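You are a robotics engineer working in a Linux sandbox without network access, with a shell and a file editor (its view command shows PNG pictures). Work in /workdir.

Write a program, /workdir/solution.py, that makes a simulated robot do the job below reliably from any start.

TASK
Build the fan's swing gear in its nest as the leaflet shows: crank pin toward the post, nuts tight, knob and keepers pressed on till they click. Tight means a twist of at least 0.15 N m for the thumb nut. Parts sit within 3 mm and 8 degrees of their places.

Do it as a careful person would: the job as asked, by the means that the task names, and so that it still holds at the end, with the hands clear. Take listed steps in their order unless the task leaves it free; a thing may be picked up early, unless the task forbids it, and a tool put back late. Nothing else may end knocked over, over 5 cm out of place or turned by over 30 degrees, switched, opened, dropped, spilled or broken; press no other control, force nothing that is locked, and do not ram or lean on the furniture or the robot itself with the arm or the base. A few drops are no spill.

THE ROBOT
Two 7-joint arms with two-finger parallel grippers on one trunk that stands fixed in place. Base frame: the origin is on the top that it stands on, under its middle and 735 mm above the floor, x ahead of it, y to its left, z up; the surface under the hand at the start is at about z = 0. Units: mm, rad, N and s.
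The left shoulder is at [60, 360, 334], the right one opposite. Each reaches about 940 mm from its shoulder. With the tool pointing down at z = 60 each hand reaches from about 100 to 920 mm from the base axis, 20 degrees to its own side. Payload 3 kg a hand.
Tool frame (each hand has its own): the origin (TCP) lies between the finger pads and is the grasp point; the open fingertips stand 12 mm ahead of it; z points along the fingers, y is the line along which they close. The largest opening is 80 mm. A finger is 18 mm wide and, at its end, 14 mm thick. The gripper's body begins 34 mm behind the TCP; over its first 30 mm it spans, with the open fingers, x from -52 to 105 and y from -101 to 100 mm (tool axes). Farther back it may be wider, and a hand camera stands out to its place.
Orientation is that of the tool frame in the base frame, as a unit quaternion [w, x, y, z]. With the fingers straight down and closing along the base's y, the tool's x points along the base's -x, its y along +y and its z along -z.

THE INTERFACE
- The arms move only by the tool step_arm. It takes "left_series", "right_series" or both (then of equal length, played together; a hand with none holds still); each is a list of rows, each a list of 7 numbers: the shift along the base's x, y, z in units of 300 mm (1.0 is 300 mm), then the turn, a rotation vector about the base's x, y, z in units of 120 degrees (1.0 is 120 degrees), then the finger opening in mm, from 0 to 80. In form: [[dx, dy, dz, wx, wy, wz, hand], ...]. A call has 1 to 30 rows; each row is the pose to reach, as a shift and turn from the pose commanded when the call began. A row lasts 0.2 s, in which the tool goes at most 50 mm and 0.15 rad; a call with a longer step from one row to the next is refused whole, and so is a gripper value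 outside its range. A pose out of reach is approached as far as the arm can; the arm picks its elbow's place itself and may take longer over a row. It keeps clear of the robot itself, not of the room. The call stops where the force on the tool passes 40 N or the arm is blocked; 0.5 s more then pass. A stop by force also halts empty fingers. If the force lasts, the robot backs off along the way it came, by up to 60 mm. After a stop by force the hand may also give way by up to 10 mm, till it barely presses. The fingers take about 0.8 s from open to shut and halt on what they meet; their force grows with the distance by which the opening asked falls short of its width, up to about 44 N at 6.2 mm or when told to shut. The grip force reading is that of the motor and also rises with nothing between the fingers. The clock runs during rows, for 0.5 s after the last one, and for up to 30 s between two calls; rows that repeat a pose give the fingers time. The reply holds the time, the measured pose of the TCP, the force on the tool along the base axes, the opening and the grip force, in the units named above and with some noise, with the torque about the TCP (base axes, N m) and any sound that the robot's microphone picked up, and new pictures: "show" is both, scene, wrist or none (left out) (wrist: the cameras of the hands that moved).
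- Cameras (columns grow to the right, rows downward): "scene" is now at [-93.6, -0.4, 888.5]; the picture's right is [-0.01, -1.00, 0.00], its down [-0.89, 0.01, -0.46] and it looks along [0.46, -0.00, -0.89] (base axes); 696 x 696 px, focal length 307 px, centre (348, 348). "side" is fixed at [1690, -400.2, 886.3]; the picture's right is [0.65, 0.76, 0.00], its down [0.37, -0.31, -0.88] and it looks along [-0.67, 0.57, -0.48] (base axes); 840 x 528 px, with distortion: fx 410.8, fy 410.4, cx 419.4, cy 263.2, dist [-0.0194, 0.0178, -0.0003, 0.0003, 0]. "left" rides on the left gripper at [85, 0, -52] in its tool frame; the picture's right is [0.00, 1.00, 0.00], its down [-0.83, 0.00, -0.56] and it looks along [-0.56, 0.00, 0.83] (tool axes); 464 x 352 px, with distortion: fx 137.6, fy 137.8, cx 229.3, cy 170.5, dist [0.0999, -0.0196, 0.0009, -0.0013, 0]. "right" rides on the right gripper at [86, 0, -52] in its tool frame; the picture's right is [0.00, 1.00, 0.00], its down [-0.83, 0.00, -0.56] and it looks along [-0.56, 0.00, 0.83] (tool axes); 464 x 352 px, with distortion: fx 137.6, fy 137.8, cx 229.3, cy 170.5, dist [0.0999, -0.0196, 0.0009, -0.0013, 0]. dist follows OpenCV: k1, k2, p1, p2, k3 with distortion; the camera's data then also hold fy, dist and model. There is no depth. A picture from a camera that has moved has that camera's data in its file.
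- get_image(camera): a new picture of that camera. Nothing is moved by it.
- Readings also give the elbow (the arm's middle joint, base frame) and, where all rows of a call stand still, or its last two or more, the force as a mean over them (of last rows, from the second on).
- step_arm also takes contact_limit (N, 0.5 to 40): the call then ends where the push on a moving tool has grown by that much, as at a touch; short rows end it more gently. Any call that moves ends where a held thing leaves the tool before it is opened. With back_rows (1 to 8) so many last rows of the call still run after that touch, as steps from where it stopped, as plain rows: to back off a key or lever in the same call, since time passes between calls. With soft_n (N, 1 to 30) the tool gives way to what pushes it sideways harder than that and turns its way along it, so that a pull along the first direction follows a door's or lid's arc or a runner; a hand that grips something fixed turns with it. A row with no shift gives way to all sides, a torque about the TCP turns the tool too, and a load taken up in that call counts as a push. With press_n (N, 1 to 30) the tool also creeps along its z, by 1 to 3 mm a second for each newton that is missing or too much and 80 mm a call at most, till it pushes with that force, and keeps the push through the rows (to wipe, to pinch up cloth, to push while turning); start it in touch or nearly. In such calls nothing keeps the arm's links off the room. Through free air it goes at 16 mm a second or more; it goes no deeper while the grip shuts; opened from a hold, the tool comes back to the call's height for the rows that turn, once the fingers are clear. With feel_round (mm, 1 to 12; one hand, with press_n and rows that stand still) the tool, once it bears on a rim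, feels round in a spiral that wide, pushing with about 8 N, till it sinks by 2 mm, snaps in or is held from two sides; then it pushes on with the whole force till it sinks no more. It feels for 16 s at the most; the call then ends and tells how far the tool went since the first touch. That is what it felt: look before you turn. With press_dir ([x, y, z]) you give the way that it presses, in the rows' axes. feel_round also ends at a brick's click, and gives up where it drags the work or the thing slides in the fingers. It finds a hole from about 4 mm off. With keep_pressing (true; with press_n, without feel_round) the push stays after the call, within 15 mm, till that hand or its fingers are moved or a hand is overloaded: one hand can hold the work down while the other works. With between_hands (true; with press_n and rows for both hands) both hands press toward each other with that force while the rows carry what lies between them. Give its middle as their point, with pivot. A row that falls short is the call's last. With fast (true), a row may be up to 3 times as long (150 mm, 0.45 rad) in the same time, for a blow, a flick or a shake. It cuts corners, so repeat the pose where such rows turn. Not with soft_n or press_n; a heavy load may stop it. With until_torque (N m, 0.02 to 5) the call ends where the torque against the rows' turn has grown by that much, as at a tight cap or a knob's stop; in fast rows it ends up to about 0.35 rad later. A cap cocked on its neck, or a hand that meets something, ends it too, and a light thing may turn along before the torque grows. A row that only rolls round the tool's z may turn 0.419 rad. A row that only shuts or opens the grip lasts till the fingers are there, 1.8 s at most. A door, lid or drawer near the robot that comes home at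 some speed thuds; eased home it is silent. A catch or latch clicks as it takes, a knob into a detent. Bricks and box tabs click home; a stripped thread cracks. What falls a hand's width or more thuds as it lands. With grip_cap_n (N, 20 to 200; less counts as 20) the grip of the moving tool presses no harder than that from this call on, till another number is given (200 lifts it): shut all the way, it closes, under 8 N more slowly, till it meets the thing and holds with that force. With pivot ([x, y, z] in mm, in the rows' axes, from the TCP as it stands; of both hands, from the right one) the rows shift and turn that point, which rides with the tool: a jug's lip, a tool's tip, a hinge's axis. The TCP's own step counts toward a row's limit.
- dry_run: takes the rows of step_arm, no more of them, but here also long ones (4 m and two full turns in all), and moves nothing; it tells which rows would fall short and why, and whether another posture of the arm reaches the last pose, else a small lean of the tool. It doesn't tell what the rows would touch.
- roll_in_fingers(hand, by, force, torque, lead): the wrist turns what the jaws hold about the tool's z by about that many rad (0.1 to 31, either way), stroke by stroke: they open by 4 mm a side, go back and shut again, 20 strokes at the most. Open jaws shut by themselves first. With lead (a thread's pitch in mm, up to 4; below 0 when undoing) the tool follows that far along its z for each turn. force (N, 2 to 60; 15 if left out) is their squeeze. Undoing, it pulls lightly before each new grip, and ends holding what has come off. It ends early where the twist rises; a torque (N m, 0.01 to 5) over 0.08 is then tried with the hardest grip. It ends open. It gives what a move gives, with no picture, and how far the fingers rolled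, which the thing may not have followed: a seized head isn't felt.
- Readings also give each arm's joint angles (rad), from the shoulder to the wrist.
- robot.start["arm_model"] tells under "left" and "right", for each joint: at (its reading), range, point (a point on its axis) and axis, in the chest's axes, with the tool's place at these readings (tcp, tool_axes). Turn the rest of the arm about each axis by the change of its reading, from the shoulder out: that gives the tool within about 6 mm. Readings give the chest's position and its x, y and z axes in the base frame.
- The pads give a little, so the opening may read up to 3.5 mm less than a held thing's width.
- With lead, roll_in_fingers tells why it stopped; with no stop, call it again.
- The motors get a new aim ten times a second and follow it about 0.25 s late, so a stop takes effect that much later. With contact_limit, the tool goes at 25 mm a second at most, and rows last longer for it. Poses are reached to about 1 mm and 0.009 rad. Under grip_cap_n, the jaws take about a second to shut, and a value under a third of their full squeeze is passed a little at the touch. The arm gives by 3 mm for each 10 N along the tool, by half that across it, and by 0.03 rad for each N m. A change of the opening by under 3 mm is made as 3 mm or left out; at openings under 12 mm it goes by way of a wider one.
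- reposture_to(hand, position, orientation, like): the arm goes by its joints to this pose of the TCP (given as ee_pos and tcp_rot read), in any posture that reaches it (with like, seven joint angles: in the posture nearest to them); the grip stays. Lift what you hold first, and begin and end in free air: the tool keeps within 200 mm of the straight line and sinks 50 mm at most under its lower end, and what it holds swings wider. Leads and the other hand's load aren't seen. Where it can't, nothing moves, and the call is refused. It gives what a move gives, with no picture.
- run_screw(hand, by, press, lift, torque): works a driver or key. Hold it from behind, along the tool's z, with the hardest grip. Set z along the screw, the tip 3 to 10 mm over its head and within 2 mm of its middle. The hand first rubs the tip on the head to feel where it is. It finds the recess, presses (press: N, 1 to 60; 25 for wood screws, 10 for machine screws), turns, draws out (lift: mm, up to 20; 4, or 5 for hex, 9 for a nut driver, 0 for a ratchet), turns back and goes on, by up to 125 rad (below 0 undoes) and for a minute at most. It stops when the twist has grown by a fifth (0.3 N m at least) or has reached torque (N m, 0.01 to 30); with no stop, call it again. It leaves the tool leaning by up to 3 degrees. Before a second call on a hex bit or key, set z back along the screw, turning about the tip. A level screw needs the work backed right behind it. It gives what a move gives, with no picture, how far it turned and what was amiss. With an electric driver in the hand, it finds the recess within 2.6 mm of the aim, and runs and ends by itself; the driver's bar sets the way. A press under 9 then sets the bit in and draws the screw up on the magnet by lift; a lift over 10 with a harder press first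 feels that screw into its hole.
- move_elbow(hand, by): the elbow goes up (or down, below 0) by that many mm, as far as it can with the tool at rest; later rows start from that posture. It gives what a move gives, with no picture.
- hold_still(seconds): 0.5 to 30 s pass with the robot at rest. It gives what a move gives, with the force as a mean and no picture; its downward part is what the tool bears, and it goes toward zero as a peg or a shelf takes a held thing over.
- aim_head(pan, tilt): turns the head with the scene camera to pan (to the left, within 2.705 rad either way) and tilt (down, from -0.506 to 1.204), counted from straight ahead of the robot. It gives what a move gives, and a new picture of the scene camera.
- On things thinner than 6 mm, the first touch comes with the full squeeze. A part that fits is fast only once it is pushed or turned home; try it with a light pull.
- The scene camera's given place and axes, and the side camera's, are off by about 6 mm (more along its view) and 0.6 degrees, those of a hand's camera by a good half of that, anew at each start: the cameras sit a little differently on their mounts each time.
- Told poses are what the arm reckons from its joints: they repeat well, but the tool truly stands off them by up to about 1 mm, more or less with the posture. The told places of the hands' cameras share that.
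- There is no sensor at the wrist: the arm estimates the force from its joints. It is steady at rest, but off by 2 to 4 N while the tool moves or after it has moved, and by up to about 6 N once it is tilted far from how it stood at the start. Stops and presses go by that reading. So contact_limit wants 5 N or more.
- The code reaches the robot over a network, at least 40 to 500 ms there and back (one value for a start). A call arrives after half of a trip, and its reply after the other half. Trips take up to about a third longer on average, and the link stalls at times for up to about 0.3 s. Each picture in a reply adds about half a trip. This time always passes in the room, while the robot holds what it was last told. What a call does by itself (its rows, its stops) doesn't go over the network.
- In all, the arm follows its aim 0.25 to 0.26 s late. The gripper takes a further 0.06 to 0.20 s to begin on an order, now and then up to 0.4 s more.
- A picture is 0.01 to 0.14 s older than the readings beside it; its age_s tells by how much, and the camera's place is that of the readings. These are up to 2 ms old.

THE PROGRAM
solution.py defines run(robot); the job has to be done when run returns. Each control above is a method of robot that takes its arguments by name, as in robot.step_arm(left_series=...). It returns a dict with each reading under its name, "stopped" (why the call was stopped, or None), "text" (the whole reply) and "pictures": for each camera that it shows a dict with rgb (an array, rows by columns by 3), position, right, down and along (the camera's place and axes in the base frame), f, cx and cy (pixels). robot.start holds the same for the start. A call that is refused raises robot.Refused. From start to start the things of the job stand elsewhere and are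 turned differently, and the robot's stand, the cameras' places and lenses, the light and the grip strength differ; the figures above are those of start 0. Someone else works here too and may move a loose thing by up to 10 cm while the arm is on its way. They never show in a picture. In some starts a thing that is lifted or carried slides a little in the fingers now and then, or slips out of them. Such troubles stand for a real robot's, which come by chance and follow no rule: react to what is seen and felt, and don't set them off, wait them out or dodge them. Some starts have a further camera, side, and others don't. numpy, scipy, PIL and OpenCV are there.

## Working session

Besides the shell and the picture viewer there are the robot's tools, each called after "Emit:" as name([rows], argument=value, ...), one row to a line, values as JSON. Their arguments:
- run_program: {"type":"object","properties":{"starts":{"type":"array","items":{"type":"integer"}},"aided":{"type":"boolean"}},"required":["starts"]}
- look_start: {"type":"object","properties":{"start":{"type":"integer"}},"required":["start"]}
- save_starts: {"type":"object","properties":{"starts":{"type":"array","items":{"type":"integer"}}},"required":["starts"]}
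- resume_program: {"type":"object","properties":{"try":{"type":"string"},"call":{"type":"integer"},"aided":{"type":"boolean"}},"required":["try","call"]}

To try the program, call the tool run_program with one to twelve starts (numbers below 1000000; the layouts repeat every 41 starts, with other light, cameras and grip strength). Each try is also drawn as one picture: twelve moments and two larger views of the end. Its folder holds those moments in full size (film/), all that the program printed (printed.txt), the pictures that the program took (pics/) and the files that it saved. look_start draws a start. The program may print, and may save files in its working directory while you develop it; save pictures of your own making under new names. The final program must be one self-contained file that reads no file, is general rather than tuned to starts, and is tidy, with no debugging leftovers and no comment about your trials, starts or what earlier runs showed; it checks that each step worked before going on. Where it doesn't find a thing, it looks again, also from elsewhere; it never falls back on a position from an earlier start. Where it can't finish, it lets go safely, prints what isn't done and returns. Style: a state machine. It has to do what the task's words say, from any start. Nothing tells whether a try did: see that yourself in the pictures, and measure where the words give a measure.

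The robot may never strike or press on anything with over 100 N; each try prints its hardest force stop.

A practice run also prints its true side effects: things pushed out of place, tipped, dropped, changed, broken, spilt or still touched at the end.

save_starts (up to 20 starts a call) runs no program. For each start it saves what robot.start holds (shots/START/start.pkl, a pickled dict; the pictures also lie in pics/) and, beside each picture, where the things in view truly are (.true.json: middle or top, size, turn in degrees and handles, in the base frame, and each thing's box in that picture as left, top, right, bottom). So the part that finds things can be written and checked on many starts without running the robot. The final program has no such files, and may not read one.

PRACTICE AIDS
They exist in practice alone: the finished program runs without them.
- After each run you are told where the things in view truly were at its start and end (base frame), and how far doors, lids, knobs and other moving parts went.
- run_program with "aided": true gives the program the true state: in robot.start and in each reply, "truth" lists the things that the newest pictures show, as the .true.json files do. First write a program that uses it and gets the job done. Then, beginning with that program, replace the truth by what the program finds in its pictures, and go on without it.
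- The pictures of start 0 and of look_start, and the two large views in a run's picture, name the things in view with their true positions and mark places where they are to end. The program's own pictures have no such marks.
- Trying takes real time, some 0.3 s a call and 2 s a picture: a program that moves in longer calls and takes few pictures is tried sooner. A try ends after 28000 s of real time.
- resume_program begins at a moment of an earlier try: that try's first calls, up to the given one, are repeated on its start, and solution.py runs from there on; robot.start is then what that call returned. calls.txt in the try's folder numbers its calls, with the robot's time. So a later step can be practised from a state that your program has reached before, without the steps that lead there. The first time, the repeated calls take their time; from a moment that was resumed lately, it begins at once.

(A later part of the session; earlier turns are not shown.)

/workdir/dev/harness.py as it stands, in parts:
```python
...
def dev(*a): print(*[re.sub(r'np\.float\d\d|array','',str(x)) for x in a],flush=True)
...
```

```bash
cd /workdir && cat src/75_scout.py src/80_plan.py dev/harness.py dev/load.py dev/run_full.py dev/tr.py
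```

```text
# ---------------------------------------------------------------- keeping a map of the loose parts

# Large parts come first, so that no small one is seen in a corner of them.
SEARCH_ORDER = [LID, CRANK, SHAFT, LINK, SPINDLE, IDLER, WORM_GEAR, NUT, AXLE, KEEPER, KNOB, SPRING]
NEAR_SPOTS = [(70, 330), (70, 120), (70, -180), (70, -380), (-130, -170), (-130, -400)]
FAR_SPOTS = [(0, -560), (-280, -130), (-280, 130), (-130, 100), (-130, 330), (0, 470)]
SHINY = (SPRING, SPINDLE, SHAFT, AXLE)


class Scout:
    """Finds the parts that are not on the map, and checks those that are."""

    def __init__(self, cell):
        self.cell = cell
        self.random = np.random.default_rng(0)

    def missing(self):
        wanted = Counter(kind for kind, _ in STEPS)
        wanted.subtract(part.kind for part in self.cell.loose + self.cell.fitted)
        return [kind for kind in SEARCH_ORDER for _ in range(wanted[kind])]

    def close_up(self, kind, point, earlier):
        """One more picture of a place, with the hand above any part whose place is not known."""
        floor = max([LOOK_HEIGHT] + [BOARD_TOP + 15 + np.ptp(other.shape.creases[0][:, 2]) for other in self.missing()])
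        distance = max(80, 2.2 * kind.shape.radius + 30)
        return self.cell.look_at(point, distance, rad(45 if earlier else 10), CLOSE_SIGHT, floor, unlike=earlier)

    def close_ups(self, part):
        first = self.close_up(part.kind, part.centre, [])
        return [first, self.close_up(part.kind, part.centre, [first])]

    def settled(self, part):
        """A level part that all but touches the ground is set on it."""
        gap = part.points[:, 2].min() - self.cell.ground(part.centre)
        if part.pose.axis[2] > 0.9999 and abs(gap) < 2.5:
            part.pose = part.pose.raised(-gap)
        return part

    def inspect(self, kind, point):
        """Looks closely at a place, and maps the part if it is there. Returns whether it is."""
        search, pictures = Search(self.cell, kind), []
        for _ in range(3):
            pictures.append(self.close_up(kind, point, pictures))
            score, point = search.meeting_point(pictures[-2:], point)
            dev('  inspect', kind.name, point, round(score, 2))  #DEV
            if score < 0.1:
                return False
            if len(pictures) > 1:
                fit = search.best_fit(pictures, point)
                dev('  fit', kind.name, Part(kind, fit.pose).centre, fit.pose.axis, round(np.degrees(fit.pose.yaw)), np.round(fit[::2] + fit[3:], 2), true(pictures[-1], kind))  #DEV
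                if fit.contrast > (0.3 if kind in SHINY else 0.5) and fit.support > 0.35:
                    self.cell.loose.append(self.settled(Part(kind, fit.pose)))
                    return True
        return False

    def follow_up(self, kind, views, rejected):
        """Inspects the likeliest places at which some pictures show a kind of part."""
        search, tries = Search(self.cell, kind), 0
        for score, point in sorted((seen for view in views for seen in search.sightings(view)), key=lambda seen: -seen[0]):
            if tries < 3 and all(np.linalg.norm(point - old) > 30 for old in rejected):
                dev('  sighting', kind.name, point, round(score, 2))  #DEV
                tries += 1
                try:
                    if self.inspect(kind, point):
                        return
                except NoView:
                    pass
                rejected.append(point)

    def survey(self, around=None):
        """Looks over the table in widening rounds till no part is missing, first round a point if one is given."""
        cell, rejected = self.cell, defaultdict(list)
        rounds = [[cell.board((*spot, 0)) for spot in spots] for spots in (NEAR_SPOTS, FAR_SPOTS)]
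        if around is not None:
            rounds.insert(0, [vec(*around[:2], cell.board.p[2])])
        for spots in rounds:
            if self.missing():
                views = [cell.look_at(spot + self.random.normal(0, 10, 3) * (1, 1, 0), 150, rad(28)) for spot in spots]
                for kind in self.missing():
                    self.follow_up(kind, views, rejected[kind])


# ---------------------------------------------------------------- choosing a grip

HEADINGS = rad(np.arange(0, 360, 10))
LEANS = rad(np.arange(-180, 180, 7.5))
# How far ahead of the TCP the grip point lies, how far the grip is moved up the part, and what that costs.
DEPTHS = {(6.0, 0.0): 0.0, (3.0, 0.0): 0.3, (8.5, 0.0): 0.6, (7.0, 4.0): 1.2}


def wide(kind):
    """The opening with which the fingers come down round a part."""
    return round(min(kind.width + 11, 80))


def loose(kind):
    """The opening with which they let go of it."""
    return round(max(kind.width + 6, 14))


def grasp_of(kind, heading, lean, depth):
    """The tool's pose in a part's frame."""
    tool = tool_pose((0, 0, 0), heading, lean)
    return tool.shifted(kind.grip - depth[0] * tool.axis + depth[1] * np.sign(np.cos(lean)) * UP)


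class Plan:
    """How a part is to be picked and where it goes: to its seat, or down on the board for a new grip."""

    def __init__(self, part, hand, grasp, pick_posture, goal, place_posture, to_seat):
        self.part, self.hand, self.grasp, self.goal, self.to_seat = part, hand, grasp, goal, to_seat
        self.pick_posture, self.place_posture = pick_posture, place_posture


class Planner:
    """Searches the hands, and the ways to grip a part, for the move with the most room."""

    def __init__(self, cell, part, shunned):
        self.cell, self.part, self.kind, self.shunned = cell, part, part.kind, shunned
        self.others = cell.things(part)

    def access(self, hand, grasp, pose, opening, bodies):
        """The cost of having the hand on a part at a pose, and the posture above it; None if it cannot be."""
        tool = pose @ grasp
        crowding = self.cell.crowding(tool, opening, bodies)
        if crowding is None:
            return None
        lowest = min(tool(hand_points(opening))[:, 2].min(), Part(self.kind, pose).points[:, 2].min())
        found = self.cell.arms[hand].posture_for(tool, SAFE_HEIGHT - lowest)
        if found is None:
            return None
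        tried = sum(hand == old_hand and np.linalg.norm(tool.p - old.p) < 30
                    and np.linalg.norm(rot_log(tool.R @ old.R.T)) < 0.5 for old_hand, old in self.shunned)
        return crowding + 0.5 * found[0] + 1.5 * tried, found[1]

    def attitude(self, hand, tool):
        """A first guess at how awkward a tool pose is, or None for one that is out of the question."""
        slant, roll = angle_between(tool.axis, -UP), abs(tool.R[2, 1])
        if slant > rad(66) or roll > 0.5:
            return None
        return 2.2 * slant + 3 * roll + 0.15 * abs(wrap(tool_yaw(tool) - HANDY_YAW[hand]))

    def search(self, goals, leans, to_seat):
        """The best plan. goals(grasp) lists (cost, pose of the part) for a grasp."""
        kind, options = self.kind, []
        for hand, heading, lean, depth in product(HANDS, HEADINGS if kind.sides is None else rad(kind.sides), leans, DEPTHS):
            cost = self.attitude(hand, self.part.pose @ grasp_of(kind, heading, lean, depth))
            if cost is not None:
                options.append((cost + DEPTHS[depth] + 0.1 * (hand != self.cell.active), (hand, heading, lean, depth)))

        @lru_cache(None)
        def ends(hand, heading, lean, depth):
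            grasp = grasp_of(kind, heading, lean, depth)
            costs = [(cost, self.attitude(hand, pose @ grasp), pose) for cost, pose in goals(grasp)]
            return [(cost + attitude, pose) for cost, attitude, pose in costs if attitude is not None]

        @lru_cache(None)
        def best_end(hand, *how):
            def reach(pose):
                found = self.access(hand, grasp_of(kind, *how), pose, loose(kind), self.others)
                return found and (found[0], (pose, found[1]))
            return cheapest(ends(hand, *how), reach)

        def at_end(option):
            """A round part goes down the same way from whichever side it was gripped."""
            return (option[0], 0.0, *option[2:]) if kind.fits is None else option

        def complete(option):
            hand, grasp = option[0], grasp_of(kind, *option[1:])
            start = self.access(hand, grasp, self.part.pose, wide(kind), self.others + [self.part])
            end = start and best_end(*at_end(option))
            if end:
                goal = end[1][0] @ grasp_of(kind, *at_end(option)[1:]) @ grasp.inv()
                return start[0] + end[0] - least(option), Plan(self.part, hand, grasp, start[1], goal, end[1][1], to_seat)

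        def least(option):
            return min((cost for cost, _ in ends(*at_end(option))), default=np.inf)

        return cheapest([(cost + least(option), option) for cost, option in options if least(option) < np.inf], complete)

    def to_seat(self, seat):
        turns = HEADINGS if self.kind.fits is None else rad(self.kind.fits)
        goals = [(0.0, seat @ Pose(R=rot_z(turn))) for turn in turns]
        return self.search(lambda grasp: goals, [0.0] if self.kind is NUT else LEANS, True)

    def to_spot(self, spot):
        """A plan to put the part down at a spot, as nearly upright as the hand allows."""
        def goals(grasp):
            found = []
            for lean in rad(np.arange(-37.5, 61, 7.5)):
                tool = tool_pose((0, 0, 0), 0, lean)
                part = Part(self.kind, tool @ grasp.inv())
                bottom = part.points[:, 2].min()
                drop = max(bottom - tool(hand_points(loose(self.kind)))[:, 2].min() + 1.2, 0)
                pose = part.pose.shifted(spot - part.centre * (1, 1, 0) + UP * (drop - bottom))
                if drop < 4:
                    cost = 7 * angle_between(pose.axis, UP) + 0.5 * drop
                    found += [(cost, pose.turned(rot_z(turn), spot)) for turn in HEADINGS[::3]]
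            return found
        return self.search(goals, LEANS, False)

    def open_spots(self):
        """The places on the board with the most room round them, far enough apart to be worth trying each."""
        points = self.cell.board(lattice(110, 250, 0, 10))
        room = np.min([body.distance(points + 4 * UP) for body in self.others], 0)
        spots = []
        for point in points[np.argsort(np.linalg.norm(points - self.part.centre, axis=1) / 20 - np.minimum(room, 60))]:
            if len(spots) < 3 and all(np.linalg.norm(point - spot) > 100 for spot in spots):
                spots.append(point)
        return spots

    def to_open_board(self):
        return next(filter(None, map(self.to_spot, self.open_spots())), None)


import pickle,time,re,copy,io
np.set_printoptions(precision=2,suppress=True,linewidth=200)
LOG=[];TRACE=[];CK={};TRUTH={};CALLS=[0]
KINDS={k.name:k for k,_ in STEPS}
TN={'gear case lid':'lid','swing link':'link','link keeper':'keeper'}
class Counted:
    def __init__(s,r): s.r=r; s.start=r.start; s.Refused=r.Refused
    def __getattr__(s,n):
        f=getattr(s.r,n)
        def g(**k):
            try: r=f(**k)
            except s.Refused as e: TRACE.append((CALLS[0],n,k,'refused '+str(e))); raise
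            CALLS[0]+=1; TRACE.append((CALLS[0],n,k,{a:b for a,b in r.items() if a!='pictures'}))
            snd=[l for l in r.get('text','').split('\n') if re.search('heard|slid|slip|left the|crack',l)]
            if snd: print('   SOUND',CALLS[0],snd)
            return r
        return g
def photo(s,hand):
    r=s.robot.get_image(camera=hand); d=r['pictures'][hand]
    p=Picture(d,s.lenses[hand],s.arms[hand].width); p.n=len(LOG); p.truth=r.get('truth')
    e=dict(hand=hand,data={**d,'rgb':cv2.imencode('.png',np.asarray(d['rgb']))[1]},opening=p.opening,truth=p.truth,tag=getattr(s,'tag',''),t=s.reply['time_s'],call=CALLS[0])
    with open('log.pkl','ab') as f: pickle.dump(e,f)
    LOG.append(0); return p
Cell.photo=photo
def pack(o):
    if isinstance(o,Pose): return ('#P',o.p,o.R)
    if isinstance(o,Part): return ('#Part',o.kind.name,pack(o.pose),{k:pack(v) for k,v in vars(o).items() if k not in('kind','pose','shape','colour')},id(o))
    if isinstance(o,Plan): return ('#Plan',{k:pack(v) for k,v in vars(o).items()})
    if isinstance(o,Kind): return ('#K',o.name)
    if isinstance(o,Picture): return ('#None',)
    if isinstance(o,(list,tuple)): return type(o)(pack(x) for x in o)
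    if isinstance(o,dict): return {k:pack(v) for k,v in o.items()}
    return o
def unpack(o,memo):
    if isinstance(o,tuple) and o and isinstance(o[0],str) and o[0][0]=='#':
        if o[0]=='#None': return None
        if o[0]=='#P': return Pose(o[1],o[2])
        if o[0]=='#K': return KINDS[o[1]]
        if o[0]=='#Part':
            if o[4] not in memo:
                memo[o[4]]=Part(KINDS[o[1]],unpack(o[2],memo)); vars(memo[o[4]]).update(unpack(o[3],memo))
            return memo[o[4]]
        p=Plan.__new__(Plan); vars(p).update(unpack(o[1],memo)); return p
    if isinstance(o,(list,tuple)): return type(o)(unpack(x,memo) for x in o)
    if isinstance(o,dict): return {k:unpack(v,memo) for k,v in o.items()}
    return o
def snapshot(j):
    c=j.cell
    return copy.deepcopy(pack(dict(job={k:v for k,v in vars(j).items() if k not in('robot','cell','scout') and not callable(v) or isinstance(v,Pose)},
        cell={k:v for k,v in vars(c).items() if k not in('robot','reply','arms','lenses','case')},case=c.case.pose,reply={k:v for k,v in c.reply.items() if k!='pictures'},
        arms={h:{k:v for k,v in vars(a).items() if k not in('cell','robot')} for h,a in c.arms.items()},lenses={h:vars(l) for h,l in c.lenses.items()})))
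def revive(robot,d):
    d=unpack(d,{}); j=Job.__new__(Job); c=j.cell=Cell.__new__(Cell); j.robot=c.robot=robot
    vars(j).update(d['job']); vars(c).update(d['cell']); c.reply=d['reply']; c.case=Body(CASE,d['case']); c.arms={}; c.lenses={}
    for h in HANDS:
        a=c.arms[h]=Arm.__new__(Arm); a.cell,a.robot=c,robot; vars(a).update(d['arms'][h])
        l=c.lenses[h]=Lens.__new__(Lens); vars(l).update(d['lenses'][h])
        if 'error' in vars(l): l.correction=nudge(vars(l).pop('error'))
    j.scout=Scout(c); return j
def restore(robot,run,call,state=None):
    ck=pickle.load(open(f'/workdir/runs/{run}/ck.pkl','rb')); CK.update({k:v for k,v in ck.items() if k[0]<=call})
    key=[k for k in ck if k[0]==call and state in(None,k[2])][0]; CALLS[0]=call
    j=revive(Counted(robot),ck[key]); return j,getattr(j,key[2])
def dump(j):
    pickle.dump(CK,open('ck.pkl','wb')); pickle.dump(TRACE,open('trace.pkl','wb'))
def drive(j,state,until=None):
    try:
        while state:
            n=state.__name__; j.cell.tag=f'{j.step} {n}'; CK[CALLS[0],j.step,n]=snapshot(j)
            print(f'[{CALLS[0]}] t={j.cell.reply["time_s"]:.0f} cpu={time.process_time():.0f} pic={len(LOG)} step {j.step} {STEPS[j.step][0].name if j.step<len(STEPS) else ""}: {n}')
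            if until and until(j,n): break
            try: state=state()
            except (Trouble,j.robot.Refused) as t:
                print('  TROUBLE',t); j.trouble=str(t); state=j.recover
    finally: dump(j)
def extra(r):
    keys=('time_s','left_','right_','chest','head','truth','picture')
    return [l for l in r['text'].split('\n') if not l.startswith(keys)]
def true(p,kind): return [(np.array(t['centre']),t.get('yaw'),t.get('tilt')) for t in (p.truth or []) if TN.get(t['name'],t['name'])==kind.name]
def dt(t): return f'{t.p} yaw {np.degrees(tool_yaw(t)):.0f} lean {np.degrees(np.arcsin(t.R[2,0])):.0f}'
def dev(*a): print(*[re.sub(r'np\.float\d\d|array','',str(x)) for x in a],flush=True)
def practise(start):
    import sys,traceback
    out=sys.stdout; sys.stdout=open('dev.txt','w'); j,state,*until=start()
    try: drive(j,state,*until)
    except Exception: traceback.print_exc(file=sys.stdout); traceback.print_exc(limit=-2,file=out)
    finally: sys.stdout.close(); sys.stdout=out
    print('step',j.step,'t',round(j.cell.reply['time_s']),'cpu',round(time.process_time()),[l[10:60] for l in open('dev.txt').read().split('\n') if 'TROUBLE' in l][:8])
import glob,pickle,sys,time
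for f in sorted(glob.glob('/workdir/src/*.py')): exec(compile(open(f).read(),f,'exec'))
sys.path.insert(0,'/workdir/dev')
import view as V
np.set_printoptions(precision=2,suppress=True,linewidth=200)
def q2R(q): return Rotation.from_quat([q[1],q[2],q[3],q[0]]).as_matrix()
def overlay(p,B,half,n=400,centre=None,gain=1.1,dots=True):
    p.rgb; c=p.camera; d={**p.data,'position':c.p,'right':c.R[:,0],'down':c.R[:,1],'along':c.R[:,2]}
    Bs=B if isinstance(B,list) else [B]
    im,f=V.vcam(d,Bs[0].centre if centre is None else centre,half,n,gain)
    for b in Bs if dots else ():
        for u in f(b.pose(p.visible_edges(b,[o for o in Bs if o is not b])[0])): cv2.circle(im,tuple(np.clip((u*16),-1e6,1e6).astype(int).tolist()),10,(255,0,255),-1,cv2.LINE_AA,4)
    return im[:n,:n]
exec(open('/workdir/dev/harness.py').read())
class NoRobot:
    start=None; Refused=Exception
def ck(run,call,state=None):
    return restore(NoRobot,run,call,state)[0]
def entries(run):
    f=open(f'/workdir/runs/{run}/log.pkl','rb')
    while f.peek(1):
        e=pickle.load(f)
        if isinstance(e,list): yield from e
        else: yield e
class Lazy(Picture):
    def __init__(s,data,lens,opening):
        s.data,s.lens,s.opening=data,lens,opening; s.told=camera_pose(data); s.tool=s.told@lens.on_tool.inv()
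    @cached_property
    def rgb(s):
        if s.data['rgb'].ndim<3: s.data['rgb']=cv2.imdecode(s.data['rgb'],1)
        return np.asarray(s.data['rgb'],np.float32)
def pics(run,j):
    out=[]
    for e in entries(run):
        p=Lazy(e['data'],j.cell.lenses[e['hand']],e['opening']); p.truth,p.tag,p.hand,p.call=e['truth'],e['tag'],e['hand'],e['call']; p.n=len(out); out.append(p)
    for l in j.cell.lenses.values():
        if 'board_chroma' not in vars(l): l.board_chroma=np.median(np.vstack([j.cell.bare_board(p) for p in out if p.lens is l and p.tag in('cal','survey')] or [np.array([[.16,-.31]])]),0)
    return out
def dt(t): return f'{t.p} yaw {np.degrees(tool_yaw(t)):.0f} lean {np.degrees(np.arcsin(t.R[2,0])):.0f}'
def last(run):
    c=pickle.load(open(f'/workdir/runs/{run}/ck.pkl','rb')); k=max(c); return revive(NoRobot,c[k])
def run(robot):
    def start():
        j=Job(Counted(robot)); return j,j.find_case
    practise(start)
import pickle,sys,numpy as np
np.set_printoptions(precision=2,suppress=True,linewidth=200)
T=pickle.load(open(f'/workdir/runs/{sys.argv[1]}/trace.pkl','rb')); a,b=int(sys.argv[2]),int(sys.argv[3]); t0=0
for n,name,k,r in T:
    if isinstance(r,str):
        if a<=n<=b: print(n,name,k.get('hand'),np.array(k.get('position',0)),r[:150])
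        continue
    t=r.get('time_s',t0); h=k.get('hand') or ('left' if 'left_series' in k else 'right')
    if a<=n<=b:
        o={x:y for x,y in k.items() if x not in('hand','position','orientation','like','left_series','right_series')}
        ex=[l[:220] for l in r.get('text','').split('\n') if not l.startswith(('time_s','left_','right_','chest','head','truth','picture')) and l and name!='get_image']
        print(n,'%.1f +%.1f'%(t,t-t0),name[:6],h[0],len(k.get(h+'_series',[])),o,*([np.array(r[h+'_ee_pos']).round(1),np.array(r[h+'_joint angles']),r[h+'_grip_width'],np.array(r[h+'_ft_force']).round(0)] if h+'_ee_pos' in r else []),*ex)
    t0=t
```

```bash
cd /workdir && n=$(cat src/*.py dev/harness.py | wc -l); tail -n +$((n+1)) solution.py; ls runs | tail -20; cat runs/023*/dev.txt | tail -60; cat /tmp/r.py /tmp/s.py /tmp/y.py /tmp/p.py
```

```text
def run(robot):
    j,_=restore(robot,'021_start0',337,'screw'); c=j.cell; c.reply=robot.start; arm=j.arm; arm.aim=arm.tool; arm.opening=37
    axis=j.plan.goal.p
    def nut(): return [(t['centre'],t['yaw']) for t in c.reply.get('truth',[]) if t['name'] in('thumb nut','gear case') and t['centre'][2]>30]
    def tell(w): print(w,'yaw %.1f'%np.degrees(tool_yaw(arm.tool)),'q7 %.2f'%arm.q[6],arm.tool.p,'w',arm.width,'F',arm.force,'M',arm.reading('moment'),c.reply['stopped'] and c.reply['stopped'][:90],nut(),c.reply['time_s'])
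    def turn(a,hold=0,**o): return arm.move(arm.aim.turned(rot_z(-a),axis),hold=hold,**o)
    print(j.home.p,axis); tell('start')
    arm.go(tool_pose(vec(*axis[:2],j.home.p[2]),tool_yaw(arm.aim)),hold=1)
    turn(-2);turn(-2,2); tell('unwound')
    for k in range(3): turn(0.1,2); tell('free')
    arm.set_opening(0); tell('shut')
    turn(1.7,2); tell('run')
    for k in range(22): turn(0.06,2); tell('step')
    arm.set_opening(37); turn(0.0,2); tell('open')
    turn(0.06,2); tell('free')
    turn(-0.3,2); tell('free back')
    arm.set_opening(0); tell('shut')
    for k in range(8): turn(-0.04,2); tell('back')
    print('x'*3000)
020_start12
020_start13
020_start15
020_start3
020_start4
020_start5
020_start6
020_start9
021_start0
021_start1
021_start10
021_start11
021_start2
021_start3
021_start4
021_start5
021_start7
021_start8
022_start0
023_start0
import pickle,sys,numpy as np
np.set_printoptions(precision=3,suppress=True,linewidth=200)
for run in sys.argv[1:]:
    print(run); T=pickle.load(open(f'/workdir/runs/{run}/trace.pkl','rb'))
    T=[t for t in T if not isinstance(t[3],str)]
    for i,(n,name,k,r) in enumerate(T):
        if name=='roll_in_fingers' or (i+1<len(T) and T[i+1][1]=='roll_in_fingers'):
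            h=k.get('hand') or ('left' if 'left_series' in k else 'right'); t0=T[i-1][3].get('time_s',0)
            p=np.array(r[h+'_ee_pos']); w,x,y,z=r[h+'_tcp_rot']
            from scipy.spatial.transform import Rotation
            R=Rotation.from_quat([x,y,z,w]).as_matrix()
            nut=[(t['centre'],t['yaw'],t['foot_top_z']) for t in r.get('truth',[]) if t['name']=='thumb nut' and np.linalg.norm(np.array(t['centre'])[:2]-p[:2])<20]
            case=[(t['centre'],t['yaw']) for t in r.get('truth',[]) if t['name']=='gear case']
            print(n,name[:4],'%.0fs'%(r['time_s']-t0),p,'tilt %.1f'%np.degrees(np.arccos(-R[2,2])),'w',r[h+'_grip_width'],r.get('fingers rolled'),r.get('strokes'),(r['stopped'] or '')[:9],nut,case)
import re,sys,glob,numpy as np
np.set_printoptions(precision=1,suppress=True,linewidth=200)
for f in sorted(sum([glob.glob(f'/workdir/runs/{r}*/dev.txt') for r in sys.argv[1:]],[])):
    st='';last=None
    for l in open(f):
        if l.startswith('['): st=l.split('step ')[1].strip(); n=l.split(']')[0][1:]
        if l.startswith('  in hand'):
            m=re.search(r'TRUE \[\(\(\[(.*?)\]\), \((.*?)\)',l)
            if not m: continue
            t=np.array(eval('['+m.group(1)+']')); y,tilt=eval(m.group(2))
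            if st.endswith('grip'): last=(t,tilt); seen=False
            elif last and not seen and (np.linalg.norm(t-last[0])>1.6 or abs(tilt-last[1])>2):
                seen=True; print(f.split('/')[3],n,st,'true',last[0],'->',t,'tilt',last[1],tilt,l[:l.index('TRUE')])
import pickle,sys,numpy as np,glob
for run in sys.argv[1:]:
    T=pickle.load(open(f'/workdir/runs/{run}/trace.pkl','rb')); CK=sorted(pickle.load(open(f'/workdir/runs/{run}/ck.pkl','rb')))
    last=None; out=[]
    for n,name,k,r in T:
        if isinstance(r,str): continue
        st=[c for c in CK if c[0]<n][-1] if n>0 else None
        for t in r.get('truth',[]):
            if t['name']=='crank gear' and st[1]>=4 and st[2] not in('choose','approach','grip','carry') or t['name']=='crank gear' and st[1]>4:
                if t['yaw']!=last: out.append(f"{n}/{st[1]}{st[2][:3]}{'F' if 'feel_round' in k else ''}:{t['yaw']+90:.0f}"); last=t['yaw']
    print(run,*out)
exec(open('/workdir/dev/load.py').read())
F={}
for s,xy in ((1,(201,-479)),(3,(192,-261)),(9,(140,-106)),(9,(231,-384)),(15,(178,-288))):
    run=f'020_start{s}'; j=last(run); c=j.cell; P=[p for p in pics(run,j) if p.tag=='inspect thumb nut']
    part=min(c.loose,key=lambda p:np.linalg.norm(p.centre[:2]-xy)); pp=sorted(P,key=lambda p:np.linalg.norm(p.camera.p[:2]-xy))[:2]
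    c.loose.remove(part); se=Search(c,NUT); f=se.best_fit(pp,se.meeting_point(pp,part.centre)[1]); part.pose=f.pose
    c.loose=[p for p in c.loose if p.kind in(NUT,LINK,KNOB,KEEPER)]+[part]; F[s,xy]=snapshot(j)
    t=time.time(); pl=Planner(c,part,[]); f=pl.to_seat(c.board@STEPS[8][1])
    if not f: f=pl.to_spot(c.board((-90,-110,0)))
    print(s,part.centre,part.pose.axis,part.points[:,2].min(),'%.1fs'%(time.time()-t),f and ('%.2f'%f[0],f[1].to_seat,f[1].hand,dt(part.pose@f[1].grasp),dt(f[1].goal@f[1].grasp),f[1].goal.axis))
pickle.dump(F,open('/tmp/nuts.pkl','wb'))cat: 'runs/023*/dev.txt': No such file or directory
```

```bash
cd /workdir && cat runs/023_start0/printed.txt | cut -c1-260 | head -60; python3 dev/tr.py 021_start1 330 360 | cut -c1-420
```

```text
[402.33  50.2   75.22] [401.19  49.88  59.93]
start yaw 89.0 q7 -3.34 [400.5  50.7  76.4] w 37.5 F [ 0.4 -2.   1.6] M [0.43, 0.31, 0.02] None [([401.0, 50.0, 67.0], 17.0), ([360.0, 32.0, 45.0], -90.0)] 708.0
unwound yaw -41.6 q7 0.19 [401.   50.2  75.3] w 37.5 F [0.1 0.6 1.5] M [0.05, 0.18, 0.03] None [([401.0, 50.0, 67.0], 17.0), ([360.0, 32.0, 45.0], -90.0)] 717.4
free yaw -47.4 q7 0.10 [401.1  50.3  75.3] w 37.5 F [ 1.3 -1.4  1.7] M [-0.02, 0.28, 0.02] None [([401.0, 50.0, 67.0], 17.0), ([360.0, 32.0, 45.0], -90.0)] 718.5
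free yaw -53.3 q7 0.01 [401.   50.2  75.4] w 37.5 F [ 2.  -1.6  1.7] M [0.23, 0.37, 0.02] None [([401.0, 50.0, 67.0], 17.0), ([360.0, 32.0, 45.0], -90.0)] 719.6
free yaw -58.8 q7 -0.07 [400.9  50.1  75.4] w 37.5 F [0.8 0.2 2. ] M [0.01, 0.19, 0.2] None [([401.0, 50.0, 67.0], 17.0), ([360.0, 32.0, 45.0], -90.0)] 720.8
shut yaw -58.7 q7 -0.07 [401.   50.1  75.4] w 23.2 F [1.1 0.  1.9] M [0.08, 0.15, 0.25] None [([401.0, 50.0, 67.0], 13.0), ([360.0, 32.0, 45.0], -90.0)] 721.7
run yaw -156.5 q7 -1.58 [399.9  50.4  75.2] w 23.2 F [-1.6  1.3  2.6] M [-0.18, 0.25, 0.16] None [([401.0, 50.0, 66.0], -85.0), ([360.0, 32.0, 45.0], -90.0)] 725.7
step yaw -159.7 q7 -1.63 [399.9  50.4  75.1] w 23.2 F [-1.1  1.5  3.1] M [-0.13, 0.3, -0.16] None [([401.0, 50.0, 66.0], -88.0), ([360.0, 32.0, 45.0], -90.0)] 726.8
step yaw -163.2 q7 -1.68 [400.   50.4  75.1] w 23.2 F [-0.8  1.   2.9] M [-0.1, 0.5, 0.02] None [([401.0, 50.0, 66.0], -92.0), ([360.0, 32.0, 45.0], -90.0)] 728.0
step yaw -166.8 q7 -1.74 [400.   50.4  75.1] w 23.2 F [-0.4 -0.6  2.8] M [0.34, 0.38, 0.12] None [([401.0, 50.0, 66.0], -95.0), ([360.0, 32.0, 45.0], -90.0)] 729.1
step yaw -170.1 q7 -1.79 [400.   50.5  75.1] w 23.2 F [-1.4  0.   1.2] M [0.36, 0.47, -0.01] None [([401.0, 50.0, 66.0], -99.0), ([360.0, 32.0, 45.0], -90.0)] 730.2
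step yaw -173.7 q7 -1.84 [400.1  50.5  75.1] w 23.2 F [-1.4  0.8  2.2] M [0.04, 0.27, 0.16] None [([401.0, 50.0, 66.0], -102.0), ([360.0, 32.0, 45.0], -90.0)] 731.4
step yaw -176.9 q7 -1.89 [400.1  50.5  75.1] w 23.2 F [-1.9  0.2  3.1] M [0.02, 0.39, 0.08] None [([401.0, 50.0, 66.0], -105.0), ([360.0, 32.0, 45.0], -90.0)] 732.5
step yaw 179.7 q7 -1.94 [400.2  50.4  75.1] w 23.2 F [-0.2  0.4  2.1] M [0.01, 0.26, 0.08] None [([401.0, 50.0, 66.0], -109.0), ([360.0, 32.0, 45.0], -90.0)] 733.7
step yaw 176.4 q7 -1.98 [400.2  50.2  75.1] w 23.2 F [-0.7  2.   2.5] M [-0.16, 0.18, 0.28] None [([401.0, 50.0, 66.0], -112.0), ([360.0, 32.0, 45.0], -91.0)] 734.8
step yaw 172.9 q7 -2.04 [400.2  50.2  75.1] w 23.2 F [ 0.  -1.6  2.4] M [0.14, 0.05, 0.23] None [([401.0, 50.0, 66.0], -115.0), ([360.0, 32.0, 45.0], -91.0)] 736.0
step yaw 169.9 q7 -2.09 [400.2  50.2  75.1] w 23.2 F [ 0.2 -2.6  1.1] M [0.32, 0.16, 0.26] None [([401.0, 50.0, 66.0], -118.0), ([360.0, 32.0, 45.0], -91.0)] 737.1
step yaw 166.3 q7 -2.14 [400.2  50.2  75.1] w 23.2 F [ 0.  -0.1 -1.1] M [-0.01, 0.27, 0.23] None [([401.0, 50.0, 66.0], -121.0), ([360.0, 32.0, 45.0], -91.0)] 738.4
step yaw 162.8 q7 -2.19 [400.2  50.3  75.1] w 23.2 F [ 0.  -0.5  2. ] M [0.07, 0.2, 0.3] None [([401.0, 50.0, 66.0], -124.0), ([360.0, 32.0, 45.0], -91.0)] 739.5
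step yaw 159.6 q7 -2.24 [400.3  50.3  75.1] w 23.2 F [0.2 0.4 1.9] M [-0.19, 0.18, 0.17] None [([401.0, 50.0, 66.0], -127.0), ([360.0, 32.0, 45.0], -91.0)] 740.7
step yaw 156.0 q7 -2.30 [400.3  50.3  75.1] w 23.2 F [-0.2 -0.6  0.8] M [0.17, -0.02, 0.4] None [([401.0, 50.0, 66.0], -130.0), ([360.0, 32.0, 45.0], -91.0)] 741.8
step yaw 152.8 q7 -2.35 [400.3  50.4  75.1] w 23.2 F [-1.2 -2.2  1. ] M [0.27, 0.12, 0.41] None [([401.0, 50.0, 66.0], -132.0), ([360.0, 32.0, 45.0], -91.0)] 743.0
step yaw 149.3 q7 -2.40 [400.4  50.4  75.1] w 23.2 F [ 1.8 -0.5  2. ] M [-0.08, 0.44, 0.36] None [([401.0, 50.0, 66.0], -135.0), ([360.0, 32.0, 45.0], -91.0)] 744.1
step yaw 146.0 q7 -2.45 [400.4  50.4  75.1] w 23.2 F [ 1.4 -0.9  2.2] M [0.19, 0.34, 0.25] None [([401.0, 50.0, 66.0], -137.0), ([360.0, 32.0, 45.0], -91.0)] 745.2
step yaw 142.4 q7 -2.50 [400.4  50.4  75.1] w 23.5 F [ 0.2 -1.8  1.4] M [0.1, 0.24, 0.4] None [([401.0, 50.0, 66.0], -137.0), ([360.0, 32.0, 45.0], -91.0)] 746.4
step yaw 139.0 q7 -2.56 [400.6  50.2  75.1] w 23.8 F [-0.6 -1.4  0.5] M [0.2, 0.04, 0.33] None [([401.0, 50.0, 66.0], -138.0), ([360.0, 32.0, 45.0], -91.0)] 747.5
step yaw 135.3 q7 -2.62 [400.6  50.2  75.1] w 24.0 F [-0.4 -1.2  1.6] M [0.27, 0.04, 0.06] None [([401.0, 50.0, 66.0], -138.0), ([360.0, 32.0, 45.0], -91.0)] 748.7
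step yaw 131.8 q7 -2.67 [400.7  50.3  75.2] w 24.0 F [ 0.8 -0.6  1.9] M [0.13, 0.18, 0.23] None [([401.0, 50.0, 66.0], -138.0), ([360.0, 32.0, 45.0], -91.0)] 749.8
step yaw 128.6 q7 -2.72 [400.7  50.3  75.2] w 24.0 F [-0.9  0.2  1.2] M [0.0, 0.1, 0.17] None [([401.0, 50.0, 66.0], -138.0), ([360.0, 32.0, 45.0], -91.0)] 751.0
open yaw 128.3 q7 -2.72 [400.6  50.2  75.1] w 37.0 F [ 0.  -0.5  1.8] M [0.08, 0.15, -0.08] None [([401.0, 50.0, 66.0], -138.0), ([360.0, 32.0, 45.0], -91.0)] 753.2
free yaw 124.6 q7 -2.77 [400.6  50.2  75.1] w 37.0 F [ 1.8 -0.2  1.6] M [0.06, 0.14, 0.14] None [([401.0, 50.0, 66.0], -138.0), ([360.0, 32.0, 45.0], -91.0)] 754.4
free back yaw 142.0 q7 -2.51 [400.5  50.1  75.9] w 37.0 F [ 1.4 -0.9  2.2] M [-0.01, 0.19, 0.24] None [([401.0, 50.0, 66.0], -138.0), ([360.0, 32.0, 45.0], -91.0)] 755.9
shut yaw 142.0 q7 -2.51 [400.6  50.2  75.9] w 23.5 F [ 1.7 -0.2  2.4] M [0.01, 0.24, 0.28] None [([401.0, 50.0, 66.0], -138.0), ([360.0, 32.0, 45.0], -91.0)] 756.9
back yaw 144.1 q7 -2.48 [400.6  50.2  75.9] w 23.2 F [ 2.3 -1.9  1.7] M [0.2, 0.43, 0.29] None [([401.0, 50.0, 66.0], -138.0), ([360.0, 32.0, 45.0], -91.0)] 758.0
back yaw 146.5 q7 -2.44 [400.7  50.2  75.9] w 23.2 F [ 3.2 -1.2  1.7] M [0.02, 0.51, 0.05] None [([401.0, 50.0, 66.0], -138.0), ([360.0, 32.0, 45.0], -91.0)] 759.2
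back yaw 148.7 q7 -2.41 [400.7  50.2  75.9] w 23.2 F [ 2.3 -0.6  1.6] M [-0.05, 0.3, -0.05] None [([401.0, 50.0, 66.0], -138.0), ([360.0, 32.0, 45.0], -91.0)] 760.3
back yaw 150.8 q7 -2.38 [400.7  50.4  75.8] w 23.2 F [ 2.3 -0.1  2.1] M [-0.05, 0.25, -0.1] None [([401.0, 50.0, 66.0], -137.0), ([360.0, 32.0, 45.0], -90.0)] 761.5
back yaw 152.9 q7 -2.35 [400.9  50.7  75.8] w 23.2 F [1.7 2.3 2.3] M [-0.26, 0.25, -0.12] None [([401.0, 50.0, 66.0], -136.0), ([360.0, 32.0, 45.0], -89.0)] 762.6
back yaw 155.4 q7 -2.31 [401.   50.6  75.8] w 23.2 F [1.6 0.1 1.5] M [-0.13, 0.36, -0.16] None [([401.0, 50.0, 66.0], -135.0), ([360.0, 32.0, 45.0], -89.0)] 763.8
back yaw 157.4 q7 -2.27 [401.   50.6  75.7] w 23.2 F [ 2.8 -1.3  1.7] M [0.28, 0.48, -0.14] None [([401.0, 50.0, 66.0], -134.0), ([360.0, 32.0, 45.0], -89.0)] 764.9
back yaw 159.7 q7 -2.24 [401.   50.6  75.7] w 23.2 F [ 1.3 -0.3  0.3] M [-0.09, 0.48, -0.08] None [([401.0, 50.0, 66.0], -132.0), ([360.0, 32.0, 45.0], -89.0)] 766.1
xxxxxxxxxxxxxxxxxxxxxxxxxxxxxxxxxxxxxxxxxxxxxxxxxxxxxxxxxxxxxxxxxxxxxxxxxxxxxxxxxxxxxxxxxxxxxxxxxxxxxxxxxxxxxxxxxxxxxxxxxxxxxxxxxxxxxxxxxxxxxxxxxxxxxxxxxxxxxxxxxxxxxxxxxxxxxxxxxxxxxxxxxxxxxxxxxxxxxxxxxxxxxxxxxxxxxxxxxxxxxxxxxxxxxxxxxxxxxxxxxxxxxxxxxxxxxxxxxxxx
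330 622.3 +0.0 get_im r 0 {'camera': 'left'}
331 624.0 +1.7 step_a l 1 {} [337.6 -56.8 118.9] [ 0.87  0.24  0.02  2.41  1.21  0.6  -2.26] 80.0 [-2.  1.  2.] left joints allow a turn about the tool's z of: [1.396, -4.363]
332 627.2 +3.2 repost l 0 {} [ 430.6 -256.9  118.8] [ 1.    0.78  0.04  1.47 -0.03  0.89 -0.53] 80.0 [-1.  0.  1.]
333 630.9 +3.7 step_a l 6 {'contact_limit': 14} [ 430.2 -257.1   53.1] [ 1.    0.9   0.04  1.44 -0.04  0.8  -0.52] 69.0 [-1.  0.  2.] left joints allow a turn about the tool's z of: [3.491, -2.967]
334 630.9 +0.0 get_im r 0 {'camera': 'left'}
335 632.2 +1.3 step_a l 1 {} [ 430.2 -257.2   53.2] [ 1.    0.9   0.04  1.45 -0.04  0.8  -0.52] 69.0 [-1.  0.  2.] left joints allow a turn about the tool's z of: [3.491, -2.967]
336 634.2 +2.0 step_a l 6 {'contact_limit': 10} [ 430.8 -257.9   31. ] [ 1.    0.94  0.04  1.42 -0.04  0.78 -0.52] 69.0 [-1.  0.  2.] left joints allow a turn about the tool's z of: [3.491, -2.967]
337 636.1 +1.9 step_a l 1 {} [ 430.9 -257.9   31.2] [ 1.    0.94  0.04  1.42 -0.04  0.78 -0.52] 57.8 [-0.  1.  1.] left joints allow a turn about the tool's z of: [3.491, -2.967]
338 636.1 +0.0 get_im r 0 {'camera': 'left'}
339 638.0 +1.9 step_a l 4 {} [ 430.1 -257.2  119.5] [ 0.99  0.78  0.05  1.47 -0.05  0.9  -0.52] 57.8 [-2. -1.  0.] left joints allow a turn about the tool's z of: [3.491, -2.967]
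340 640.5 +2.5 repost l 0 {} [359.5 -26.8 119.1] [ 0.96  0.21 -0.04  2.44  0.02  0.49 -0.67] 57.8 [-1.  0.  1.]
341 642.8 +2.3 step_a l 4 {'contact_limit': 12} [359.9 -27.4  85.8] [ 0.95  0.3  -0.04  2.43  0.02  0.41 -0.67] 57.8 [-2. -0.  1.] left joints allow a turn about the tool's z of: [3.665, -3.491]
342 642.8 +0.0 get_im r 0 {'camera': 'left'}
343 644.4 +1.6 step_a l 2 {} [360.  -27.7  81.3] [ 0.94  0.31 -0.03  2.43  0.03  0.39 -0.69] 57.8 [-1. -1.  1.] left joints allow a turn about the tool's z of: [3.665, -3.491]
344 644.4 +0.0 get_im r 0 {'camera': 'left'}
345 648.5 +4.1 step_a l 15 {'contact_limit': 7} [360.3 -27.6  57.2] [ 0.94  0.38 -0.02  2.42  0.03  0.35 -0.68] 57.8 [-2.  0.  6.] left joints allow a turn about the tool's z of: [3.665, -3.491]
346 650.5 +2.0 step_a l 1 {} [360.2 -27.5  57.1] [ 0.94  0.38 -0.02  2.42  0.03  0.35 -0.68] 63.6 [-1.  0.  0.] left joints allow a turn about the tool's z of: [3.665, -3.491]
347 651.9 +1.4 step_a l 3 {} [360.3 -27.8 110.3] [ 0.94  0.24 -0.02  2.44  0.02  0.47 -0.67] 63.6 [-1.  1.  3.] left joints allow a turn about the tool's z of: [3.665, -3.491]
348 654.9 +3.0 repost l 0 {} [399.7 -84.6 167.1] [ 0.98  0.27 -0.07  2.18  0.03  0.69  0.12] 63.6 [0. 0. 1.]
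349 656.2 +1.3 step_a l 2 {} [399.6 -84.4 166.6] [ 0.98  0.27 -0.06  2.18  0.03  0.69  0.12] 79.6 [0. 0. 1.] left joints allow a turn about the tool's z of: [4.363, -2.094]
350 656.2 +0.0 get_im r 0 {'camera': 'left'}
351 662.5 +6.3 repost l 0 {} [382.  -44.9 177.4] [ 0.73  0.37  0.03  1.98  0.41  1.29 -2.59] 79.6 [-3.  1.  3.]
352 662.5 +0.0 get_im r 0 {'camera': 'left'}
353 668.3 +5.8 repost l 0 {} [ 238.  -244.8  115.5] [ 1.25  0.54  0.03  1.9  -0.02  0.7  -0.45] 79.6 [-1.  1.  1.]
354 672.2 +3.9 step_a l 6 {'contact_limit': 14} [ 238.3 -244.8   44.2] [ 1.25  0.68  0.03  1.88 -0.04  0.58 -0.43] 35.7 [-0.  0.  2.] left joints allow a turn about the tool's z of: [3.665, -1.92]
355 672.2 +0.0 get_im r 0 {'camera': 'left'}
356 673.4 +1.2 step_a l 1 {} [ 238.  -245.7   43.9] [ 1.25  0.68  0.03  1.88 -0.04  0.58 -0.43] 35.7 [-1.  1.  2.] left joints allow a turn about the tool's z of: [3.665, -1.92]
357 675.2 +1.8 step_a l 5 {'contact_limit': 10} [ 238.3 -245.6   27. ] [ 1.25  0.72  0.03  1.86 -0.04  0.55 -0.43] 35.7 [ 1. -2.  2.] left joints allow a turn about the tool's z of: [3.665, -1.92]
358 676.5 +1.3 step_a l 1 {} [ 238.2 -245.7   27.1] [ 1.25  0.72  0.03  1.86 -0.04  0.55 -0.43] 23.6 [ 1. -2.  2.] left joints allow a turn about the tool's z of: [3.665, -1.92]
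359 676.5 +0.0 get_im r 0 {'camera': 'left'}
360 678.4 +1.9 step_a l 4 {} [ 238.3 -245.2  115.3] [ 1.24  0.54  0.05  1.9  -0.05  0.7  -0.43] 23.6 [-1. -0. -0.] left joints allow a turn about the tool's z of: [3.665, -2.618]
```

```bash
cd /workdir && cat > /tmp/ins.py <<'E'
import re,sys,glob,collections
D=collections.defaultdict(list)
for f in sorted(sum([glob.glob(f'/workdir/runs/{r}*/dev.txt') for r in sys.argv[1:]],[])):
    s=f.split('start')[1].split('/')[0]
    for l in open(f):
        if l.startswith('['): st=l.split('step ')[1].split(':')[0]
        m=re.match(r'  short by (\S+)',l)
        if m: D[st].append(f'| {s}: {float(m.group(1)):.1f}')
        m=re.match(r'  felt, short by (\S+) \[(.*?)\]',l)
        if m: D[st].append(f'F{float(m.group(1)):.1f}(%s)'%','.join('%.1f'%float(x) for x in m.group(2).split()))
        m=re.match(r'  pressed (\S+) (\S+)',l)
        if m: D[st].append(f'P{m.group(1)}:{float(m.group(2)):.1f}')
for k,v in D.items(): print(k,*v)
E
python3 /tmp/ins.py 021; cat > /tmp/lean.py <<'E'
import pickle,sys,glob,numpy as np
for f in sorted(glob.glob(f'/workdir/runs/{sys.argv[1]}*/trace.pkl')):
    T=pickle.load(open(f,'rb')); CK=sorted(pickle.load(open(f.replace('trace','ck'),'rb')))
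    o=[]
    for name,step in(('idler axle',3),('clutch spindle',5),('clutch spindle',6),('clutch spindle',7),('crank gear',7)):
        c=[c for c in CK if c[1]==step and c[2]=='insert']
        if not c: continue
        ts=[t for n,_,k,r in T if n<=c[0][0] and not isinstance(r,str) for t in r.get('truth',[]) if t['name']==name]
        o.append(f"{name[-7:]}@{step}:{ts[-1].get('tilt')}")
    ff=max(r.get('left_finger_force',0) for n,_,k,r in T if not isinstance(r,str))
    print(f.split('/')[3],*o,'grip',ff)
E
python3 /tmp/lean.py 021
```

```text
0 worm shaft | 0: -0.2 | 1: 0.4 | 10: 0.8 | 11: 0.4 | 2: 6.8 F0.0(0.4,-1.8) | 3: 0.5 | 4: -0.2 | 5: 0.3 | 7: 0.4 | 8: 0.6
1 idler axle | 0: 8.9 F0.3(1.7,-0.2) | 1: 8.2 F-0.2(-0.3,0.1) | 10: 0.5 | 11: 7.9 F-0.5(0.4,-0.5) | 2: 0.1 | 3: 0.1 | 4: 0.2 | 5: -0.2 | 7: -0.2 | 8: 0.3
2 clutch spindle | 0: -0.4 | 1: 0.3 | 10: 0.0 | 11: 0.1 | 2: 0.2 | 3: 7.8 F-0.1(0.0,-0.0) | 4: 0.1 | 5: 0.3 | 7: 7.7 F-0.3(0.7,-2.5) | 8: 0.5
3 idler gear | 0: -0.6 | 1: -0.2 | 10: 0.4 | 11: 0.3 | 2: 2.7 F2.8(-0.9,1.1) | 2: 2.7 F3.0(0.6,-1.8) | 2: 2.9 F3.5(-1.0,-1.0) | 2: 2.7 F3.4(-0.4,-2.1) | 3: -0.3 | 4: -0.2 | 5: -0.3 | 7: -0.4 | 8: -0.5
4 crank gear | 0: 7.5 F-0.0(2.9,0.5) | 1: 7.6 F-0.4(0.5,0.3) | 10: -0.1 | 11: -0.7 | 3: 7.5 F-1.1(-2.8,-2.3) | 4: -0.4 | 5: 0.0 | 7: -0.5 | 8: -0.8
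5 worm gear | 0: 0.7 | 1: -0.2 | 10: 0.2 | 11: 40.2 F0.7(0.6,-0.8) | 3: 0.8 | 4: 0.3 | 5: 0.8 | 7: 0.0 | 8: 0.9
6 clutch spring | 0: -0.1 | 1: 0.2 | 10: -0.4 | 11: -0.0 | 3: -0.0 | 4: 24.1 F-0.0(-2.0,1.2) | 5: -0.6 | 7: 1.3 | 8: 0.4
7 lid | 0: 0.1 | 1: 0.3 | 10: 0.8 | 11: 0.2 | 3: 0.1 | 4: 20.9 F20.8(1.5,3.0) | 4: -0.4 | 5: -0.1 | 7: 0.5 | 8: -0.2
8 thumb nut | 0: 6.0 | 0: 15.2 F10.6(7.0,1.4) | 0: 15.2 F10.6(4.3,2.3) | 1: 5.8 | 10: 12.0 F6.0(1.1,0.7) | 11: 5.8 | 3: 5.5 | 3: 38.2 F31.8(6.1,1.8) | 3: 13.9 F12.2(-0.4,4.7) | 4: 5.8 | 4: 13.5 F11.3(-2.6,1.8) | 4: 13.6 F11.6(-1.7,-0.3) | 5: 11.1 F5.7(2.3,0.4) | 7: 6.3 | 8: 6.2
9 thumb nut | 1: 6.1 | 10: 6.5 | 11: 6.3 | 5: 6.1 | 7: 5.7 | 7: 19.1 F16.5(-0.1,0.0) | 7: 15.3 F17.5(-7.4,-5.5) | 7: 15.8 F16.0(-2.4,-0.1) | 8: 6.1
10 link | 1: 11.5 F-0.7(-1.5,0.1) | 10: -0.7 | 11: -0.2 | 5: 1.9 F-0.4(0.3,-1.8) | 8: 11.8 F-0.5(-0.7,0.3)
11 pull knob | 1: 7.9 F1.8(-0.5,1.9) P15:1.7 P22:1.6 P30:0.8 | 10: 1.9 P15:1.7 P22:0.6 | 11: 2.0 P15:0.6 | 5: 1.9 P15:1.6 P22:0.3 | 8: 2.4 P15:1.1
12 keeper | 1: 0.9 P15:0.6 P22:-0.5 | 10: 1.8 P15:0.6 | 11: 1.1 P15:0.4 P22:-0.6 | 5: 0.5 P15:0.1 P22:-0.8 | 8: 1.2 P15:0.4 P22:-0.4
13 keeper | 1: 6.6 F1.1(0.1,-1.1) P15:0.0 | 10: 0.3 P15:0.2 P22:-0.8 | 11: 1.3 P15:0.0 | 5: 1.2 P15:0.9 P22:-0.4 | 8: 6.8 F0.2(0.5,0.7) P15:-0.0 P22:-0.1 P30:-0.7 PNone:-0.3 | 8: 5.3 F-0.6(0.3,0.0) P15:-0.8 P22:-0.9 P30:-1.2 PNone:-0.5 | 8: -0.5 P15:-0.6 P22:-0.7 P30:-0.8 PNone:-0.5 | 8: -0.5 P15:-0.7 P22:-0.8 P30:-0.9 PNone:-1.0
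021_start0 er axle@3:0 spindle@5:0 spindle@6:0 spindle@7:0 nk gear@7:0 grip 44.5
021_start1 er axle@3:0 spindle@5:0 spindle@6:0 spindle@7:0 nk gear@7:0 grip 41.8
021_start10 er axle@3:0 spindle@5:0 spindle@6:0 spindle@7:0 nk gear@7:0 grip 35.8
021_start11 er axle@3:0 spindle@5:0 spindle@6:0 spindle@7:0 nk gear@7:0 grip 32.6
021_start2 er axle@3:0 grip 0.2
021_start3 er axle@3:0 spindle@5:0 spindle@6:0 spindle@7:0 nk gear@7:0 grip 32.5
021_start4 er axle@3:0 spindle@5:0 spindle@6:0 spindle@7:4 nk gear@7:0 grip 36.6
021_start5 er axle@3:0 spindle@5:0 spindle@6:0 spindle@7:0 nk gear@7:0 grip 41.7
021_start7 er axle@3:0 spindle@5:0 spindle@6:0 spindle@7:0 nk gear@7:0 grip 38.8
021_start8 er axle@3:0 spindle@5:0 spindle@6:0 spindle@7:0 nk gear@7:0 grip 36.6
```

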